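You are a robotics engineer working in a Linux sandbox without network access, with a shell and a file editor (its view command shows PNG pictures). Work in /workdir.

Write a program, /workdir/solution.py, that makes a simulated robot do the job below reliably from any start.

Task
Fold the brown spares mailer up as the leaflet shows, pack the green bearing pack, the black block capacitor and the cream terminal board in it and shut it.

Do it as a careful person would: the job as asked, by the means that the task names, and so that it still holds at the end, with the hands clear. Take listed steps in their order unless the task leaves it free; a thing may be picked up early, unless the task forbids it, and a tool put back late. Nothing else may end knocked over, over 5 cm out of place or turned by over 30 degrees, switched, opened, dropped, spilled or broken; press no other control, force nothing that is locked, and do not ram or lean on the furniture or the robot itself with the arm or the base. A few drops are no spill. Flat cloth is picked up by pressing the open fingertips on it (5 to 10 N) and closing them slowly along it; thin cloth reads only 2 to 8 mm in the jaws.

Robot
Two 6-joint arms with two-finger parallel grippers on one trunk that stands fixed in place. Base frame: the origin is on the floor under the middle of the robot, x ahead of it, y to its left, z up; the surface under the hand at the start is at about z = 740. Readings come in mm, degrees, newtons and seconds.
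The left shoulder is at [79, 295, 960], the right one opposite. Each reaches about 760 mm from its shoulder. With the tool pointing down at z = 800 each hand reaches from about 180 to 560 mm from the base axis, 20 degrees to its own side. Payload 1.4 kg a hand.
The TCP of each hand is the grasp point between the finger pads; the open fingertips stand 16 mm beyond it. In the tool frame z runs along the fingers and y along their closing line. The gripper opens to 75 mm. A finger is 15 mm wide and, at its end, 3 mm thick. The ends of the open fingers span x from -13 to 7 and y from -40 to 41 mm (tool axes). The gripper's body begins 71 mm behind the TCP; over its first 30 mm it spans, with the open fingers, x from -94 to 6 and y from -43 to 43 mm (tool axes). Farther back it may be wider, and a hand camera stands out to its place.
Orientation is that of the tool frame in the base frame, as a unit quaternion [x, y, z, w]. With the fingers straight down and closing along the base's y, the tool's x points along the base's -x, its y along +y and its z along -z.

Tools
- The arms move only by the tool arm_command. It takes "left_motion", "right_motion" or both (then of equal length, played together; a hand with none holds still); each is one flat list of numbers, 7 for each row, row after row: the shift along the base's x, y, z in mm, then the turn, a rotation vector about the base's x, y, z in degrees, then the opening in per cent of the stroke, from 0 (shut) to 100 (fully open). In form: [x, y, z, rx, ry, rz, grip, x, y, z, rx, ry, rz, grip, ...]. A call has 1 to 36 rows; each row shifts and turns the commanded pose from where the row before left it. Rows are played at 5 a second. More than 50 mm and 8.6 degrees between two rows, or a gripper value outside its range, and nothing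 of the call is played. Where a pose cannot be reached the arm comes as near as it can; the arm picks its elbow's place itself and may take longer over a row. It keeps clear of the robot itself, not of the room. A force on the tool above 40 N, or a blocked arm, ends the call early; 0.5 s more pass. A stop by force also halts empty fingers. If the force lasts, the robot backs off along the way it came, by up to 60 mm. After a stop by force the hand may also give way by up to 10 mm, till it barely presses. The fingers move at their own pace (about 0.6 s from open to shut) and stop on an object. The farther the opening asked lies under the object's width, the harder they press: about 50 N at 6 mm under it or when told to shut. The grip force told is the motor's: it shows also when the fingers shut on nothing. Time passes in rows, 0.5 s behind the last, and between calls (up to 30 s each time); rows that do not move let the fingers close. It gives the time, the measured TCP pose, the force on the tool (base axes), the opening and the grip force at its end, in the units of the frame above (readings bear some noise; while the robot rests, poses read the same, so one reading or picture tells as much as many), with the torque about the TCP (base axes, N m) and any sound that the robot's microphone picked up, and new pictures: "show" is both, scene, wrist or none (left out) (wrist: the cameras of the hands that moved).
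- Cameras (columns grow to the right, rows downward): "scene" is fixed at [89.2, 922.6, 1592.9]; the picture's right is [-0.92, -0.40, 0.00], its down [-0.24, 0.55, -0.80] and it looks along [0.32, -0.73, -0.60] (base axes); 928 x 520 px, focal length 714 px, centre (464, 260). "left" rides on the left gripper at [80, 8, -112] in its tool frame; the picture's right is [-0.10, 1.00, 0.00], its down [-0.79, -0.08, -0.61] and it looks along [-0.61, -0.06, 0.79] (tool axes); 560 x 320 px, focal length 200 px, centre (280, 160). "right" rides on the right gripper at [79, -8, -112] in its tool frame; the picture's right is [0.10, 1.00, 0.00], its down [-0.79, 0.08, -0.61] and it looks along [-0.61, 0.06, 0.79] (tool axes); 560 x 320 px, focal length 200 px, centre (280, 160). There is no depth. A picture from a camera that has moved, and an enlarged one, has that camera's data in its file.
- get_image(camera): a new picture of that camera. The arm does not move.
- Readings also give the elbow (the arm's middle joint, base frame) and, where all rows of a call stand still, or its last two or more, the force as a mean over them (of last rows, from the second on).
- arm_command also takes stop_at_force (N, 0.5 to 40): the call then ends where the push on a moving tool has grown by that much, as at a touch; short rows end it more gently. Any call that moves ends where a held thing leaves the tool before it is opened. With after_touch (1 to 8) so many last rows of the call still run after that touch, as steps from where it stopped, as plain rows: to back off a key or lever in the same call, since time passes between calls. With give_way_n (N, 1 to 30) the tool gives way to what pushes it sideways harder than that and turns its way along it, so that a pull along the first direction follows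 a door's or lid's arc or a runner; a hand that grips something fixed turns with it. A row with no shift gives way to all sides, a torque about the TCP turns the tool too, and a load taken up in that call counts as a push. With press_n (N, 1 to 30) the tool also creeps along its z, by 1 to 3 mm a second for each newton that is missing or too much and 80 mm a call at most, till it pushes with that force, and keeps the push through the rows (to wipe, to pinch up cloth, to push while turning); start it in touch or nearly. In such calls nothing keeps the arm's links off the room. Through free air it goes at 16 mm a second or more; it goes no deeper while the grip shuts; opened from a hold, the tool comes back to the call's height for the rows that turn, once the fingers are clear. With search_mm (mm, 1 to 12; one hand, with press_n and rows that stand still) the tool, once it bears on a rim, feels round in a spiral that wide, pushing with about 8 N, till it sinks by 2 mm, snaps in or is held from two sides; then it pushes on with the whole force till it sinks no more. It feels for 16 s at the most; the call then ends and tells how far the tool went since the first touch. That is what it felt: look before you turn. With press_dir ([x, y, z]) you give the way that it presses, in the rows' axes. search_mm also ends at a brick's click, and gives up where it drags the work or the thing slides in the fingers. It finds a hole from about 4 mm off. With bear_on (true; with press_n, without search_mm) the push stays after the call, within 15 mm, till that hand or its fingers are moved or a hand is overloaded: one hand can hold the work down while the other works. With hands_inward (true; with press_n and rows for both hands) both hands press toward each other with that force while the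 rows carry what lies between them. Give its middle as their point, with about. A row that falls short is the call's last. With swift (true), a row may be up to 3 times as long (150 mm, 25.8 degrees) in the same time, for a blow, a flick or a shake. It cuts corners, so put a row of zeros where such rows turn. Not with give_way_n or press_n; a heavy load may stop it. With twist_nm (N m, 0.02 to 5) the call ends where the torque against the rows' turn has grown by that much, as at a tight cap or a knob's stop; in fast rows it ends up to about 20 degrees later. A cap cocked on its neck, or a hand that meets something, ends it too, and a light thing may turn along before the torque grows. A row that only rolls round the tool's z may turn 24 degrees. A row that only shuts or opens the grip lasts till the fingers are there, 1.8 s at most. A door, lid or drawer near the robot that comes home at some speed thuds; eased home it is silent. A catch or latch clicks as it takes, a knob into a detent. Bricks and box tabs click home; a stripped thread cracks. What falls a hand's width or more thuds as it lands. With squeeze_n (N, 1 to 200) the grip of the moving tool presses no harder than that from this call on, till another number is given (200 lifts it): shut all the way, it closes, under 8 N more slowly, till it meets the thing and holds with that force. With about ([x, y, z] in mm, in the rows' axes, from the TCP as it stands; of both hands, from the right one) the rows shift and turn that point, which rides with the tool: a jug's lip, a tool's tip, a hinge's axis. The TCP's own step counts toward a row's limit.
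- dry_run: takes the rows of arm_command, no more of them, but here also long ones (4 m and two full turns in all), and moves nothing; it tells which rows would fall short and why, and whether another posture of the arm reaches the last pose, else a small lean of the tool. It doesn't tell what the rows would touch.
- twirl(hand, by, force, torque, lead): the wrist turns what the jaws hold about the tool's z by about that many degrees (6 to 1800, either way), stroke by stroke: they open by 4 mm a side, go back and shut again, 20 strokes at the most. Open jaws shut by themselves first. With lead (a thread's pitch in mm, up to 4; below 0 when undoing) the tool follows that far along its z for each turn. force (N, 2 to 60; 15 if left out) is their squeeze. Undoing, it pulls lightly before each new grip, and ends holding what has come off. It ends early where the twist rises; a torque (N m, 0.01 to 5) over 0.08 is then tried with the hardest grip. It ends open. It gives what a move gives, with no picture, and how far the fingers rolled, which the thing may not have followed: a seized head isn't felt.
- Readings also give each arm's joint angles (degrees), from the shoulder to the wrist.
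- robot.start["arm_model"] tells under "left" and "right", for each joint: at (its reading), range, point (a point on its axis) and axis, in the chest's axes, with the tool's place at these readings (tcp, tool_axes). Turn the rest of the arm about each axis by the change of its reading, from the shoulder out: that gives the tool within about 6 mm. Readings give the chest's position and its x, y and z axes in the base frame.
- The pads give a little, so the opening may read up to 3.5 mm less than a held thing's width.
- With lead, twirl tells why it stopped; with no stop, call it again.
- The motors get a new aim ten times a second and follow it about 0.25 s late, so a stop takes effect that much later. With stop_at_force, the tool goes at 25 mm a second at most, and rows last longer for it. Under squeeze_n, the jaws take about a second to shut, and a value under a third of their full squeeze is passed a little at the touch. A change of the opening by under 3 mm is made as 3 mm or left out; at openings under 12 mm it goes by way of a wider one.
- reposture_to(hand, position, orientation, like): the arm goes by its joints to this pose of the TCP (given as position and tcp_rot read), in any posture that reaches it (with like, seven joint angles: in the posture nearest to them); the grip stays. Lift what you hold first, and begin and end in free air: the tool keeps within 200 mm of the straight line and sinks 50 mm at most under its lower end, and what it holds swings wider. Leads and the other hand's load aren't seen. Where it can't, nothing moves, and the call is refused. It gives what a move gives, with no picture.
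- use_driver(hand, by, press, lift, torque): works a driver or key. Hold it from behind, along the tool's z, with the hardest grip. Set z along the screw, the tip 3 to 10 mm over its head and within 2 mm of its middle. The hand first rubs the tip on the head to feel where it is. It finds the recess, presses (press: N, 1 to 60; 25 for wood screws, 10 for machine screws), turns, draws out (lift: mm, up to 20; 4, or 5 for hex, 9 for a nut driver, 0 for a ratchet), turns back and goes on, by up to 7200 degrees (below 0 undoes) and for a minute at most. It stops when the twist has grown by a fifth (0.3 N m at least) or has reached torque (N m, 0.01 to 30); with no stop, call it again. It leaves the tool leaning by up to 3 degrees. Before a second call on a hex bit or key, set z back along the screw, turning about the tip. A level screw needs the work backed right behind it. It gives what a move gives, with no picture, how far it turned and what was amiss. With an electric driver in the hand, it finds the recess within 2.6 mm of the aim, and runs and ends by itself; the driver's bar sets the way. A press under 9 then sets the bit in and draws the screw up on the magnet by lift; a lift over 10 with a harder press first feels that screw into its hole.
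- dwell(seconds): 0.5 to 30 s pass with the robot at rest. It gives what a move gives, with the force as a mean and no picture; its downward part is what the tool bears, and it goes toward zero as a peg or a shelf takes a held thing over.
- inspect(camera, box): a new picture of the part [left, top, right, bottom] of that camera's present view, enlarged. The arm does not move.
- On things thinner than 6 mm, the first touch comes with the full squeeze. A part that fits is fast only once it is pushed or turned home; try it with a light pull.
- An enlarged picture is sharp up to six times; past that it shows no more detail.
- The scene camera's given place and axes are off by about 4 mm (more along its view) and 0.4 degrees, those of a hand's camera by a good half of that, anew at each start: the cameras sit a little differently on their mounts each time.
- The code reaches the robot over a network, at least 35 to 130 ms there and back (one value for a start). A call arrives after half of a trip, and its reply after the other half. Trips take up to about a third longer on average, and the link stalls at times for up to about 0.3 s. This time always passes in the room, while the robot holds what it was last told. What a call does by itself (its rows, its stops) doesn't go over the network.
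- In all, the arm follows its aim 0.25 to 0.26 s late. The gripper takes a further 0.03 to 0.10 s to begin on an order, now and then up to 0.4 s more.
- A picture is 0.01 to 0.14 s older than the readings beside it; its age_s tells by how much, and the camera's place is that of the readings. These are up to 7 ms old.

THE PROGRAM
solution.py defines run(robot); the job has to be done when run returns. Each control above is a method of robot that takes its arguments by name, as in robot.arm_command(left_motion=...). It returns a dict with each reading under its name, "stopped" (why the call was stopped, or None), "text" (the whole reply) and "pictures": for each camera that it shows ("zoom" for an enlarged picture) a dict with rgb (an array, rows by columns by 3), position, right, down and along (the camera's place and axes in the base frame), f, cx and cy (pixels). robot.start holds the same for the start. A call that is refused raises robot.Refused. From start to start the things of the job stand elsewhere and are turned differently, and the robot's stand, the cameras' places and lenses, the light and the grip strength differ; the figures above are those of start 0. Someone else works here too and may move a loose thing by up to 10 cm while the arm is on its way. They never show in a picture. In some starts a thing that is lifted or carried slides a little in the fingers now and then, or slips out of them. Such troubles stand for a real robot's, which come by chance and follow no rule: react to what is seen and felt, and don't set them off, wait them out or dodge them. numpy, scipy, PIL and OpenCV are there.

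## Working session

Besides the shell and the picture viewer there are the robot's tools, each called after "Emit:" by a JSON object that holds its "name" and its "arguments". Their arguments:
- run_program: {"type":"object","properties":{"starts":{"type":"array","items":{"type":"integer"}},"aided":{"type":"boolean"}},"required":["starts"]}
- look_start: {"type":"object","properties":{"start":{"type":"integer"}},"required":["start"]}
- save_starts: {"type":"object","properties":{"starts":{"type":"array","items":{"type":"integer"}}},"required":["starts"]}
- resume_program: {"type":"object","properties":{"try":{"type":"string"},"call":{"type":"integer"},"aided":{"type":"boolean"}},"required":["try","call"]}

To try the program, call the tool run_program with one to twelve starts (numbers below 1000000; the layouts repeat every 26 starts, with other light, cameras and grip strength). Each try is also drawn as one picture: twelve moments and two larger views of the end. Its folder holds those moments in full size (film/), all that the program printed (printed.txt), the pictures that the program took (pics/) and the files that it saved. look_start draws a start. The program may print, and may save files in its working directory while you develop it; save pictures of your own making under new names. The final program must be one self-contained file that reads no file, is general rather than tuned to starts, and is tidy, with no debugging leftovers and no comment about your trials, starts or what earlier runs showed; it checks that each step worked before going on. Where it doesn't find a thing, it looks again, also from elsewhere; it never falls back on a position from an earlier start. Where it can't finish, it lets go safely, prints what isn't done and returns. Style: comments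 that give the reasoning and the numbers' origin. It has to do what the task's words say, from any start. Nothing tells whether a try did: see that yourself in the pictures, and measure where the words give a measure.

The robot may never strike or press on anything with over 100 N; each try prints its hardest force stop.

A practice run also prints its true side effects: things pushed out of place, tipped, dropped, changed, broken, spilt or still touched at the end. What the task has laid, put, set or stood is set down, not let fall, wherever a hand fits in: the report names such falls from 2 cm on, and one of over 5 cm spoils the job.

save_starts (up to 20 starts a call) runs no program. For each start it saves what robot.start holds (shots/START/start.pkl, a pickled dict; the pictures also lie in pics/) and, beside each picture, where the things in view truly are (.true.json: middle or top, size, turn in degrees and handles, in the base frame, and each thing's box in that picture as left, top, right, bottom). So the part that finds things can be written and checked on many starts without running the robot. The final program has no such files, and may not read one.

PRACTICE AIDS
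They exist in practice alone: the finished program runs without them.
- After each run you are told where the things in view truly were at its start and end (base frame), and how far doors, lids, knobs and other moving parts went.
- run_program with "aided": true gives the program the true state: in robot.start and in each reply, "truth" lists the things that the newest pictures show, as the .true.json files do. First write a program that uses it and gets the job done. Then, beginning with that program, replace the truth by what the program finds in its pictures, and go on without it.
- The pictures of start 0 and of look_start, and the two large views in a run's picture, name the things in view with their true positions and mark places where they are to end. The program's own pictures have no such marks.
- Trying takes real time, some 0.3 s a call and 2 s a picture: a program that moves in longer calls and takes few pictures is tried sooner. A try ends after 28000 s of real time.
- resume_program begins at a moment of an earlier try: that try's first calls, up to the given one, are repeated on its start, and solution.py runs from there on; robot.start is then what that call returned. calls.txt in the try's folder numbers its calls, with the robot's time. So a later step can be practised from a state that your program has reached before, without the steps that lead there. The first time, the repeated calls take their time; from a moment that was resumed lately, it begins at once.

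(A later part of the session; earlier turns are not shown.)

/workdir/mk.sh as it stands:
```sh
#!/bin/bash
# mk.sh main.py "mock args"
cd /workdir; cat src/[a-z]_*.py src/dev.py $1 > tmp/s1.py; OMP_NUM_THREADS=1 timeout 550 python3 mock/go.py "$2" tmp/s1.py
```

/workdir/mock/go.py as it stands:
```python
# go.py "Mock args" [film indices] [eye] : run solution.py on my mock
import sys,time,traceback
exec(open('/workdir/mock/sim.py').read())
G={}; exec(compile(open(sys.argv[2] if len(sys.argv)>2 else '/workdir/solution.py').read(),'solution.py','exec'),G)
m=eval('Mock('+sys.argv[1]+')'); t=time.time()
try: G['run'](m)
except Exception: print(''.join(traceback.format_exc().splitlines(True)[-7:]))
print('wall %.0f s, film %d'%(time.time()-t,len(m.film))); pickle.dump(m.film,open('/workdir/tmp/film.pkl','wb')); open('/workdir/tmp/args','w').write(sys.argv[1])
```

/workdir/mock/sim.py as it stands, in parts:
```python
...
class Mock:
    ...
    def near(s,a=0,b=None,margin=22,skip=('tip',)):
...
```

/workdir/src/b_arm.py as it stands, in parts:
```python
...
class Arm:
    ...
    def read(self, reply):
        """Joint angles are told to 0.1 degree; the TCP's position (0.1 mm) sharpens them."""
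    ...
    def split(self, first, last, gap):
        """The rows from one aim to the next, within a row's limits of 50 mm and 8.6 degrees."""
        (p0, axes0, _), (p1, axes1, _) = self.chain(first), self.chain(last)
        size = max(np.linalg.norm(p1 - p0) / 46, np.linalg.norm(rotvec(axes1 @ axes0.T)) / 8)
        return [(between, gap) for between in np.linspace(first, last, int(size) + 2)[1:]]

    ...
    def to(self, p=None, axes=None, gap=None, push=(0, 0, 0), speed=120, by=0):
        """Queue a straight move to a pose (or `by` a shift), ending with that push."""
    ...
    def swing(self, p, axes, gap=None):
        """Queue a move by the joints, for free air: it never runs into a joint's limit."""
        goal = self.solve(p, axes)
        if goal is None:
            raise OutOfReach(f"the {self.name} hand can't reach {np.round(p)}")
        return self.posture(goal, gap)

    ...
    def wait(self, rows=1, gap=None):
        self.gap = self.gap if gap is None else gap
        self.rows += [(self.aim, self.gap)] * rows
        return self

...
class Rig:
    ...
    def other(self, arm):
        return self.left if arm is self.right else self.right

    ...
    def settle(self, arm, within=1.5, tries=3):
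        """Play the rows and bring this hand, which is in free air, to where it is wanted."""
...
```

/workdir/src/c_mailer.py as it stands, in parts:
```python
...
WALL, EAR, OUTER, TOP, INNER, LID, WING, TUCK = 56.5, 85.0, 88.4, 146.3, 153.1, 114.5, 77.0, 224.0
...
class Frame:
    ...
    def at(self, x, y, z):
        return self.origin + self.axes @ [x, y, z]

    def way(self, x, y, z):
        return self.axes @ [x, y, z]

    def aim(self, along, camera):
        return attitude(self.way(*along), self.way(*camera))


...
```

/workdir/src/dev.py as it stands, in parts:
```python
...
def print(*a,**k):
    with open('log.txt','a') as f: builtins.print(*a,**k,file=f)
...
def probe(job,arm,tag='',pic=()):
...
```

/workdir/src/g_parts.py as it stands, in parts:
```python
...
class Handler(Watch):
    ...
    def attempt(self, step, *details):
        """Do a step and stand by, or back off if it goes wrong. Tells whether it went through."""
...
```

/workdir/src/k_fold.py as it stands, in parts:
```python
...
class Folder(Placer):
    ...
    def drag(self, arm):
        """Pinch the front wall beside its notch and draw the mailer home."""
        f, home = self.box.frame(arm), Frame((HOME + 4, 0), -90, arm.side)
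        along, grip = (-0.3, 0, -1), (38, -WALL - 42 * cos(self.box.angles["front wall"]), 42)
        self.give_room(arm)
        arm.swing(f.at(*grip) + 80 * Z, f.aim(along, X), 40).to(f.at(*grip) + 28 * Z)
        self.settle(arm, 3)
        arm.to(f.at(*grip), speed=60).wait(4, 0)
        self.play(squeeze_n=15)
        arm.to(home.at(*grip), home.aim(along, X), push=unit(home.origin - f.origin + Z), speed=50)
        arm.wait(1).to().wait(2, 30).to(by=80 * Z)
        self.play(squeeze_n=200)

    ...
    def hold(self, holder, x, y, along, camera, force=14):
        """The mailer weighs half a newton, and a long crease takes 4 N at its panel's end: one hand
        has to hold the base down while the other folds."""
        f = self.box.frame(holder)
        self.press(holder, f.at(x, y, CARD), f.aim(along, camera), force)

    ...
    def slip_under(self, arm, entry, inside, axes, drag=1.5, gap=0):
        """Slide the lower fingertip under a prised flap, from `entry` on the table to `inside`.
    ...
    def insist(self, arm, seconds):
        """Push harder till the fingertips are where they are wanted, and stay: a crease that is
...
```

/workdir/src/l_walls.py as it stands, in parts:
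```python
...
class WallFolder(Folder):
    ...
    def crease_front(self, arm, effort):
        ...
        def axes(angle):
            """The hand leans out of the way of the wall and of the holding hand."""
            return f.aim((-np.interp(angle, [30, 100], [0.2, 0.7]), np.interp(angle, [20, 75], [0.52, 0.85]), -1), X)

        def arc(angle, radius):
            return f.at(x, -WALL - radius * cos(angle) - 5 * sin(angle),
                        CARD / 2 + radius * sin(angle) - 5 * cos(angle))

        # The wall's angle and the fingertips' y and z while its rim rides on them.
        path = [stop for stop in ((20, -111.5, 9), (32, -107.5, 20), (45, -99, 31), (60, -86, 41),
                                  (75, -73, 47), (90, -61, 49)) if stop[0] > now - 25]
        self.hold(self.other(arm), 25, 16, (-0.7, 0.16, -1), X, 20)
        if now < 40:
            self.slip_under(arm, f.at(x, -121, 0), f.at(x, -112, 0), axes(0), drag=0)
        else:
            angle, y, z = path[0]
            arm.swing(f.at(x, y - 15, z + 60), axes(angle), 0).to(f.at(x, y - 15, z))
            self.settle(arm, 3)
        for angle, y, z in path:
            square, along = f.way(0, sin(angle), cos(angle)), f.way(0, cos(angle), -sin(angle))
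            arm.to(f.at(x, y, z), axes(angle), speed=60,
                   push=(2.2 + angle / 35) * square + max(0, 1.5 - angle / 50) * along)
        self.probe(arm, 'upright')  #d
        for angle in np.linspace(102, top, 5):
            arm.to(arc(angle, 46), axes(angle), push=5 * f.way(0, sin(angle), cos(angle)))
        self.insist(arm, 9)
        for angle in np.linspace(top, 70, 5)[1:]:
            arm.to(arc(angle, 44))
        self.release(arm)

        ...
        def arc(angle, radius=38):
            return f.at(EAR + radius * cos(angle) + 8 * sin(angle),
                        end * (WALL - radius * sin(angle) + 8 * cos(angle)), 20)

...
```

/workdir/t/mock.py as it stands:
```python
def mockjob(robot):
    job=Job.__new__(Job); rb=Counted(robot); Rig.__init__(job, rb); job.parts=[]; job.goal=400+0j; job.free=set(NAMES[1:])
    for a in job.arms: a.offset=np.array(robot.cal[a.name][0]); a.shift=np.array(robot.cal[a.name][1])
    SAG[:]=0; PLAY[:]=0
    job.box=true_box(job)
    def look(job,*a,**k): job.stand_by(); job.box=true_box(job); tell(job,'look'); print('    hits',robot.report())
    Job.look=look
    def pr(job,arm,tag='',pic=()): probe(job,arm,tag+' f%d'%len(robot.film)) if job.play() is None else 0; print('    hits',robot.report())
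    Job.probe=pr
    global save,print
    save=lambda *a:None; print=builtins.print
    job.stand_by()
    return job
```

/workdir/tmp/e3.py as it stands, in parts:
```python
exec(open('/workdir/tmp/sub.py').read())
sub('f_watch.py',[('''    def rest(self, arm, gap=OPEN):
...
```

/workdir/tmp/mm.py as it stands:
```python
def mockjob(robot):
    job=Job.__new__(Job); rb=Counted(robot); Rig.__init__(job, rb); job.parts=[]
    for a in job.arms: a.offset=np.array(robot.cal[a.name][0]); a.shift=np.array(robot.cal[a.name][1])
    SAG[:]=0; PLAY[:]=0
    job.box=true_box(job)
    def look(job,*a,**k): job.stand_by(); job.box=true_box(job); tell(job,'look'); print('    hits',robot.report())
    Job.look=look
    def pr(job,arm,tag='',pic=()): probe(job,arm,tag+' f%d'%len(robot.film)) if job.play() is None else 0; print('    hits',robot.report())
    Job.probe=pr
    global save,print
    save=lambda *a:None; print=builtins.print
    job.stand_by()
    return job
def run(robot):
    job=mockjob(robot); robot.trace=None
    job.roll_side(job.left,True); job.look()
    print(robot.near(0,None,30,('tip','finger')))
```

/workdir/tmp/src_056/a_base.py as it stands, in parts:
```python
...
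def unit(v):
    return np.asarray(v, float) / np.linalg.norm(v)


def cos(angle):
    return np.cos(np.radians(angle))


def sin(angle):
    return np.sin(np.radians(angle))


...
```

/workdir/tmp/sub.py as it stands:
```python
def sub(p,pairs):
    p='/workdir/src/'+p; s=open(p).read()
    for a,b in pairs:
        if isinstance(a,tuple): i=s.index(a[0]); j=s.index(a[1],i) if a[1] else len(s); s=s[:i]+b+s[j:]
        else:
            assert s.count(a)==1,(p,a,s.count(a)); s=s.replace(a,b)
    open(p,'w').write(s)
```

```bash
cd /workdir; grep -n "class Mock" -A22 mock/sim.py | cut -c1-260; cat tmp/args; echo; grep -n "angles" mock/sim.py | cut -c1-220
```

```text
23:class Mock:
24-    Refused=Refused
25-    def __init__(s,blank=(400,0,-90),edge=335,items=(),cal=CAL18,start=18,K=1.1,mu=.85,angles={},mt=.9,rigid=False):
26-        R={'front wall':89.5,'back wall':89,**{a+b:v for a in('left ','right ') for b,v in(('front ear',89.5),('back ear',89.5),('outer wall',89.6),('wall top',86),('inner wall',94))}} if rigid else {}; angles=R|angles
27-        st=pickle.load(open(f'/workdir/shots/{start}/start.pkl','rb')); s.cal=cal; s.edge=edge; s.K={h:Kin(st,h) for h in cal}; s.P=panels(); s.V={}; A=[]
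28-        def mesh(name,V,ex,mass=0):
29-            V=np.array(V,float)/1000; s.V[name]=V; A.append(f'<mesh name="{name}" vertex="{S(V)}"/>'); return f'<geom name="{name}" type="mesh" mesh="{name}" mass="{mass}" {ex}/>'
30-        def blk(x,y,z): return [(a,b,c) for a in x for b in y for c in z]
31-        def cyl(a,b,r):
32-            a,b=np.array(a,float),np.array(b,float); Q=tool(b-a,[.3,.9,.1]); return [e+r*(Q[:,0]*np.cos(t)+Q[:,1]*np.sin(t)) for e in(a,b) for t in np.arange(10)*np.pi/5]
33-        X=mesh('table',blk((edge,1000),(-800,800),(715,740)),f'friction="{mt}" contype="1" conaffinity="30"')
34-        X+=mesh('stand',blk((-60,170),(-450,450),(800,870)),'contype="32" conaffinity="14"')
35-        def panel(n):
36-            par,pv,ax,L,G=s.P[n]; x=f'<body name="{n}"'+(f' pos="{S([blank[0]/1e3,blank[1]/1e3,.7415])}" euler="0 0 {blank[2]}"><freejoint name="base"/>' if not par else f'><joint name="{n}" pos="{S([pv[0]/1e3,pv[1]/1e3,0])}" axis="{S([*ax,0])}" range="-100
37-            for i,g in enumerate(G): x+=mesh(f'{n}#{i}',[(a,b,z) for a,b in g for z in(-1.5,1.5)],'friction=".5" contype="2" conaffinity="31"',ConvexHull(g).volume*5e-7)
38-            return x+''.join(panel(c) for c in s.P if s.P[c][0]==n)+'</body>'
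39-        X+=panel('base'); s.items=[]
40-        for n,sz,(x,y,yaw) in items:
41-            s.items.append((n,sz)); X+=f'<body name="{n}" pos="{S([x/1e3,y/1e3,.743+sz[2]/2e3])}" euler="0 0 {yaw}"><freejoint/>'+mesh(n,blk(*[(-v/2,v/2) for v in sz]),'friction=".6" contype="16" conaffinity="31"',.05)+'</body>'
42-        act=''
43-        for h,bit in(('left',4),('right',8)):
44-            k=s.K[h]; ex=f'friction="{mu}" contype="{bit}" conaffinity="{31-bit}"'; T=lambda V:[k.p0+k.R0@v for v in np.array(V,float)]; pt=k.pt; w=k.p0+k.R0@[-44.5,0,-166]
45-            geo=[[],[cyl(pt[1],pt[2],32)],[cyl(pt[2],pt[3],30)],[cyl(pt[3]-k.ax[3]*38,pt[3]+k.ax[3]*38,34),cyl(pt[3]+(pt[4]-w),pt[4],25),cyl(w+unit(pt[4]-w)*32,w+unit(pt[4]-w)*95,30)],[cyl(w+k.R0[:,2]*20,w-k.R0[:,2]*28,30)],
blank=(420,-6,-87),edge=300,angles={'lid':0,'back wall':76,'front wall':80,'left lid wing':20,'left inner wall':12,'right inner wall':12,**{a+b:86 for a in('left ','right ') for b in('front ear','back ear')}}
25:    def __init__(s,blank=(400,0,-90),edge=335,items=(),cal=CAL18,start=18,K=1.1,mu=.85,angles={},mt=.9,rigid=False):
26:        R={'front wall':89.5,'back wall':89,**{a+b:v for a in('left ','right ') for b,v in(('front ear',89.5),('back ear',89.5),('outer wall',89.6),('wall top',86),('inner wall',94))}} if rigid else {}; angles=R|angle
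60:        s.hj=np.array([m.joint(n).id for n in s.H]); s.M=np.array([s.P[n][3]*K/1e3 for n in s.H]); s.rest=np.array([angles.get(n,0.) for n in s.H],float); s.hi=s.rest/.57+12; s.lo=s.rest-12; s.crept=s.rest*.1; d.qpos[
95:            r|={h+'_position':p.round(1),h+'_tcp_rot':Rot.from_matrix(R).as_quat(),h+'_joint angles':np.insert(q,2,0).round(1),h+'_finger_gap':round(d.qpos[a+6]*2e3,1),h+'_wrist_force':np.zeros(3),h+'_grip_force':abs(
```

```bash
cd /workdir; cat > t/m1.py <<'E'
def run(robot):
    job=mockjob(robot); robot.trace=None
    job.attempt(job.shut_lid,job.right,0); job.look()
E
cat t/mock.py t/m1.py > tmp/mm.py
for L in "'lid':-14,'tuck':54" "'lid':24,'tuck':72"; do ./mk.sh tmp/mm.py "blank=(420,-2,-86),edge=300,rigid=True,angles={$L,'left lid wing':93,'right lid wing':93},items=[('a',(128,50,20),(418,-2,-86))]" | grep -v hits | cut -c1-170| sed 's/dq.*//'; done
```

```text
[-14 54 f27] c3 t6 box(420,-2,-86,tilt0) BW89 FW90 LBE90 LFE90 LIW94 LLW93 LOW90 LWT86 lid-13 RBE89 RFE90 RIW94 RLW93 ROW90 RWT86 tuck56
      r tip [  3.2  81.7 204.8] miss [ 0.2 -0.5 -0.9] F [-0.  -0.1 -0.1] 
lead [-0.4 -0.  -0.6]
[9 90 f38] c6 t9 box(420,-2,-86,tilt0) lid13 tuck90
      r tip [  3.   19.9 168. ] miss [0.4 8.7 6.6] F [ 0.5  1.  -2.9] 
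lead [7.4 0.5 5.5]
[38 113 f49] c9 t13 box(420,-2,-86,tilt0) lid40 tuck110
      r tip [  3.4  -9.3 119.1] miss [-0.   4.3  1.3] F [ 0.2  3.7 -4.4] 
lead [3.9 0.3 1.5]
[67 f67] c16 t18 box(426,-2,-86,tilt0) lid70 tuck105
      r tip [  4.  -26.6  78.6] miss [-0.7  4.8  5.7] F [ 0.5  1.3 -1.6] 
lead [5.3 0.4 5.5] 1.8656473925964983
[shut f79] c17 t21 box(428,-1,-85,tilt0) lid93 tuck86
      r tip [  5.9 -46.5  59.5] miss [-2.5 -2.9  4.9] F [ 0.3 -0.9 -6.4] 
[look] c19 t34 box(428,-1,-85,tilt0) 
wall 11 s, film 103
[25 72 f28] c4 t7 box(420,-2,-86,tilt0) BW89 FW90 LBE89 LFE90 LIW94 LLW93 LOW90 LWT86 lid25 RBE89 RFE90 RIW94 RLW93 ROW90 RWT86 tuck74
      r tip [  1.8  -7.3 165.1] miss [0.8 1.  0.2] F [ 0.1  0.1 -0. ] 
lead [1.1 0.1 0.1]
[31 90 f35] c7 t9 box(420,-2,-86,tilt0) lid31 tuck92
      r tip [  1.8 -10.4 144.5] miss [ 1.6 -0.   0.7] F [ 0.4  1.  -1.1] 
lead [0.  0.  0.6]
[38 113 f44] c11 t12 box(420,-2,-86,tilt0) lid37 tuck115
      r tip [  1.9  -5.9 119.3] miss [ 1.3 -8.  -2. ] F [ 0.2  2.2 -3. ] 
lead [-7.2 -0.5 -1.8]
[67 f56] c15 t16 box(420,-2,-86,tilt1) lid67 tuck113
      r tip [  1.9 -28.8  80.9] miss [ 1.5 -7.3 -4.3] F [ 0.4 -0.5 -2.2] 
lead [-7.5 -0.5 -3.9] 1.506247548470509
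[shut f68] c16 t19 box(421,-2,-86,tilt0) lid93 tuck86
      r tip [  2.9 -51.9  59.2] miss [ 0.5 -3.9  0.4] F [ 0.2 -0.6 -7.9] 
[look] c18 t31 box(421,-2,-86,tilt0) lid81 tuck96
wall 10 s, film 92
```

```bash
cd /workdir; cat > t/m2.py <<'E'
def run(robot):
    job=mockjob(robot); robot.trace=None
    job.attempt(job.fold_ears,job.right,0); job.look()
    print(robot.near(0,None,30,('tip','finger')))
    job.attempt(job.drag,job.left); job.look()
    job.attempt(job.crease_front,job.right,1); job.look()
E
cat t/mock.py t/m2.py > tmp/mm2.py; cat src/[a-z]_*.py src/dev.py tmp/mm2.py > tmp/s2.py;  OMP_NUM_THREADS=1 timeout 500 python3 mock/go.py "blank=(440,30,-75),edge=300,angles={'lid':0,'back wall':78,'front wall':72,'right lid wing':30}" tmp/s2.py | cut -c1-330| sed 's/dq.*//'
```

```text
[flat f48] c3 t11 box(440,30,-75,tilt0) BW74 FW72 RBE148 RLW30
      r tip [61.1 39.  22.3] miss [-7.2 -5.8 -2.3] F [-2.5  0.5 -0.6] 
    hits base/Ltip 16, Rback ear/Rtip 3
[flat f77] c7 t22 box(440,30,-75,tilt0) BW76 RBE86 RFE145
      r tip [ 55.8 -33.3  20.2] miss [-1.9  0.1 -0.2] F [-1.6 -0.9 -0.2] 
    hits base/Ltip 16, Rback ear/Rtip 2, Rfront ear/Rtip 4
[look] c9 t34 box(440,30,-75,tilt0) RFE84
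    hits base/Ltip 16, Rfront ear/Rtip 3
Rbody/Rinner wall 4@38, Rcamera/Rinner wall 29@38, Lbody/lid 21@42, Lbody/Llid wing 20@42, Rcamera/Rfront ear 12@48, Rfront ear/Rstalk 28@48, Rbody/table 6@62, Rmotor5/table 25@62, Rwrist/table 12@62, front wall/Lbody 7@70, Lbody/Lfront ear 7@70, Rinner wall/Rmotor5 24@70, Rbody/Rwall top 7@73, Rbody/Router wall 7@76, Rbody/Rlid
[look] c13 t45 box(396,-2,-91,tilt0) 
    hits front wall/Ltip 128
[upright f186] c15 t51 box(396,-2,-91,tilt0) 
      r tip [ 38.9 -41.4  66.2] miss [  1.1 -19.6 -17.2] F [ 0.3 -0.9  0.8] 
    hits base/Ltip 26, front wall/Rtip 1
[flat f192] c16 t52 box(396,-2,-91,tilt0) FW68 RFE82
      r tip [ 48.9 -19.9  22.6] miss [-8.9  0.7  6.3] F [ 0.1  0.  -1.1] 
    hits base/Ltip 26, front wall/Rfinger 9, Rfinger/Rfront ear 3
[look] c18 t67 box(396,-2,-91,tilt0) FW70 RFE84
    hits base/Ltip 20, front wall/Rfinger 1, front wall/Rtip 1, Rfinger/Rfront ear 2
wall 46 s, film 221
```

```bash
cd /workdir; cat > tmp/e4.py <<'E'
exec(open('/workdir/tmp/sub.py').read())
sub('l_walls.py',[
(("        # The wall's angle and the fingertips' y and z while","        self.insist(arm, 9)"),'''        self.hold(self.other(arm), 25, 16, (-0.7, 0.16, -1), X, 20)
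        if now < 40:
            self.slip_under(arm, f.at(x, -121, 0), f.at(x, -112, 0), axes(0), drag=0)
            # The wall's angle, and the fingertips' y and z while its rim rides on them.
            for angle, y, z in ((20, -111.5, 9), (32, -107.5, 20), (45, -99, 31), (60, -86, 41),
                                (75, -73, 47), (90, -61, 49)):
                square, along = f.way(0, sin(angle), cos(angle)), f.way(0, cos(angle), -sin(angle))
                arm.to(f.at(x, y, z), axes(angle), speed=60,
                       push=(2.2 + angle / 35) * square + max(0, 1.5 - angle / 50) * along)
            self.probe(arm, 'upright')  #d
        else:
            arm.swing(arc(now - 15, 42) + f.way(0, -15, 60), axes(now - 15), 0).to(arc(now - 15, 42))
            self.settle(arm, 3)
        for angle in np.r_[np.arange(now, 95, 12) if now >= 40 else [], np.linspace(102, top, 5)]:
            force = np.clip((angle - now) / 10, 0, 5)
            arm.to(arc(angle, 46 if now < 40 else 42), axes(angle), push=force * f.way(0, sin(angle), cos(angle)))
'''),
])
sub('k_fold.py',[
('''        arm.to(home.at(*grip), home.aim(along, X), push=unit(home.origin - f.origin + Z), speed=50)
        arm.wait(1).to().wait(2, 30).to(by=80 * Z)''','''        arm.to(home.at(38, -WALL, 42), home.aim(along, X), speed=50).wait(2).wait(2, 30).to(by=80 * Z)'''),
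])
E
python3 tmp/e4.py
cat > t/m2.py <<'E'
def run(robot):
    job=mockjob(robot); robot.trace=None
    job.attempt(job.fold_ears,job.right,0); job.look()
    print([x for x in robot.near(0,None,40,('tip',)).split(', ') if 'lid' in x or 'tuck' in x])
    job.attempt(job.drag,job.left); job.look()
E
cat t/mock.py t/m2.py > tmp/mm2.py; cat src/[a-z]_*.py src/dev.py tmp/mm2.py > tmp/s2.py;  OMP_NUM_THREADS=1 timeout 500 python3 mock/go.py "blank=(425,10,-85),edge=300,angles={'lid':0,'back wall':78,'front wall':82,'right lid wing':30}" tmp/s2.py | cut -c1-430| sed 's/dq.*//' | tail -5 &
cat > t/m1.py <<'E'
def run(robot):
    job=mockjob(robot); robot.trace=None
    job.attempt(job.crease_front,job.right,1); job.look()
E
cat t/mock.py t/m1.py > tmp/mm.py;  ./mk.sh tmp/mm.py "blank=(415,0,-90),edge=300,angles={'lid':0,'back wall':78,'front wall':72}" | cut -c1-230| sed 's/dq.*//'; wait
```

```text
[flat f46] c6 t11 box(415,0,-90,tilt0) BW76 FW142 LFE-9 RFE-9
      r tip [ 42.3 -28.6  27.9] miss [-2.3  6.  -1.1] F [ -3.6  11.9 -15.5] 
    hits base/Ltip 17, front wall/Rtip 21
[look] c8 t26 box(415,0,-90,tilt0) FW79 LFE-0 RFE-0
    hits base/Ltip 18, front wall/Rtip 20
wall 18 s, film 77
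    hits base/Ltip 16, Rfront ear/Rtip 2
['Lfinger/lid 17@40', 'Lfinger/Llid wing 17@40', 'Lbody/lid 21@40', 'Lbody/Llid wing 20@40', 'Lwrist/tuck 33@40', 'Lbody/tuck 40@40', 'Rfinger/Rlid wing 19@47', 'lid/Rfinger 23@47', 'Rbody/Rlid wing 16@74']
[look] c12 t44 box(416,1,-90,tilt0) 
    hits front wall/Ltip 145
wall 31 s, film 154
```

```bash
cd /workdir; cat > t/m1.py <<'E'
def run(robot):
    job=mockjob(robot); robot.trace=None
    job.attempt(job.roll_side,job.left,True); job.look()
E
cat t/mock.py t/m1.py > tmp/mm.py;  ./mk.sh tmp/mm.py "blank=(415,0,-90),edge=300,angles={'lid':0,'back wall':78,'front wall':82,'left outer wall':52,'left wall top':52,'left inner wall':45,'right inner wall':12,**{a+b:86 for a in('left ','right ') for b in('front ear','back ear')}}" | cut -c1-250| sed 's/dq.*//'
```

```text
[propped f107] c8 t24 box(416,-1,-87,tilt1) BW92 FW82 LBE89 LFE86 LIW51 LOW62 LWT54 lid-2 RBE86 RFE86 RIW12 RLW-4
      l tip [ 79.2 -12.1  49.8] miss [-9.3 -1.9  8.3] F [ 0.4 -2.3  4.3] 
    hits back wall/Rtip 5, base/Rtip 18, front wall/Ltip 3, Linner wall/Ltip 9, Louter wall/Ltip 12, Rbody/Rlid wing 13, Rfinger/Rlid wing 1
[rolled f118] c9 t26 box(411,1,-88,tilt8) BW82 FW92 LFE137 LIW112 LOW83 LWT3 lid-7 RLW20 ROW8
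      l tip [ 63.9 -13.8  59.1] miss [ 16.2  -0.2 -29.7] F [ 2.3  4.  -4.8] 
    hits back wall/Rtip 3, Lfinger/Lwall top 24, Linner wall/Ltip 90, Louter wall/Ltip 52, Ltip/Lwall top 27, Rbody/Rlid wing 12
[pinched f125] c10 t28 box(412,3,-89,tilt0) BW92 FW87 LFE120 LIW100 LOW76 LWT16 lid0 RLW6 ROW-0
      l tip [ 78.  -10.2  42.4] miss [  7.   -3.8 -14.4] F [ -0.3   3.2 -10.2] 
    hits back wall/Rtip 3, Lfinger/Lwall top 3, Linner wall/Ltip 37, Louter wall/Ltip 12, Ltip/Lwall top 25, Rbody/Rlid wing 5
[down -7 f129] c11 t29 box(412,3,-89,tilt0) FW92 LFE132 LIW104 LOW82 LWT12
      l tip [74.3 -9.7 40.7] miss [ 12.7  -4.3 -13.4] F [  2.7   1.4 -10.7] 
    hits back wall/Rtip 4, Linner wall/Ltip 33, Louter wall/Ltip 11, Ltip/Lwall top 17
[down -14 f132] c12 t30 box(412,3,-89,tilt0) LIW99 LWT18
      l tip [75.1 -9.  41.3] miss [ 13.7  -5.  -14.1] F [ 2.9  0.3 -7.2] 
    hits back wall/Rtip 3, Linner wall/Ltip 43, Louter wall/Ltip 11, Ltip/Lwall top 26
[down -21 f135] c13 t31 box(412,3,-89,tilt0) LFE131 LIW93 LWT24
      l tip [75.7 -8.  43.3] miss [ 14.8  -6.  -16.3] F [ 2.9  0.8 -8.2] 
    hits back wall/Rtip 3, Linner wall/Ltip 47, Louter wall/Ltip 8, Ltip/Lwall top 27
[look] c16 t38 box(375,6,-90,tilt0) BW76 FW82 LBE86 LFE86 LIW61 LOW52 LWT29
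    hits back wall/Rtip 2, Linner wall/Ltip 51, Louter wall/Ltip 15, Ltip/Lwall top 52, Rbody/Rlid wing 1
wall 17 s, film 165
```

```bash
cd /workdir; ls; wc -l src/*; cat b.sh; cat t/a.py; cat t/r.py
```

```text
__pycache__
b.sh
exp
lg.sh
m.py
mk.sh
mock
pics
runs
shots
solution.py
src
start0
t
tmp
trace.pkl
zm.py
    81 src/a_base.py
   357 src/b_arm.py
   123 src/c_mailer.py
   428 src/d_sight.py
   106 src/dev.py
   205 src/f_watch.py
   304 src/g_parts.py
   131 src/h_place.py
   184 src/k_fold.py
   150 src/l_walls.py
   172 src/m_sides.py
   190 src/n_lid.py
  2431 total
#!/bin/bash
# b.sh main.py : build a development solution.py
cd /workdir; cat src/[a-z]_*.py src/dev.py $1 > solution.py
def run(robot):
    job=Job(Counted(robot))
    guarded(job,['set_out',lambda:save(job,'placed'),'walls','sides','pack',lambda:save(job,'packed'),'flaps','shut'])
def run(robot):
    job=load(robot,'placed','056_start15')
    guarded(job,[lambda:job.attempt(job.prise,job.right,(45,-WALL),-Y,57.8,0)])
```

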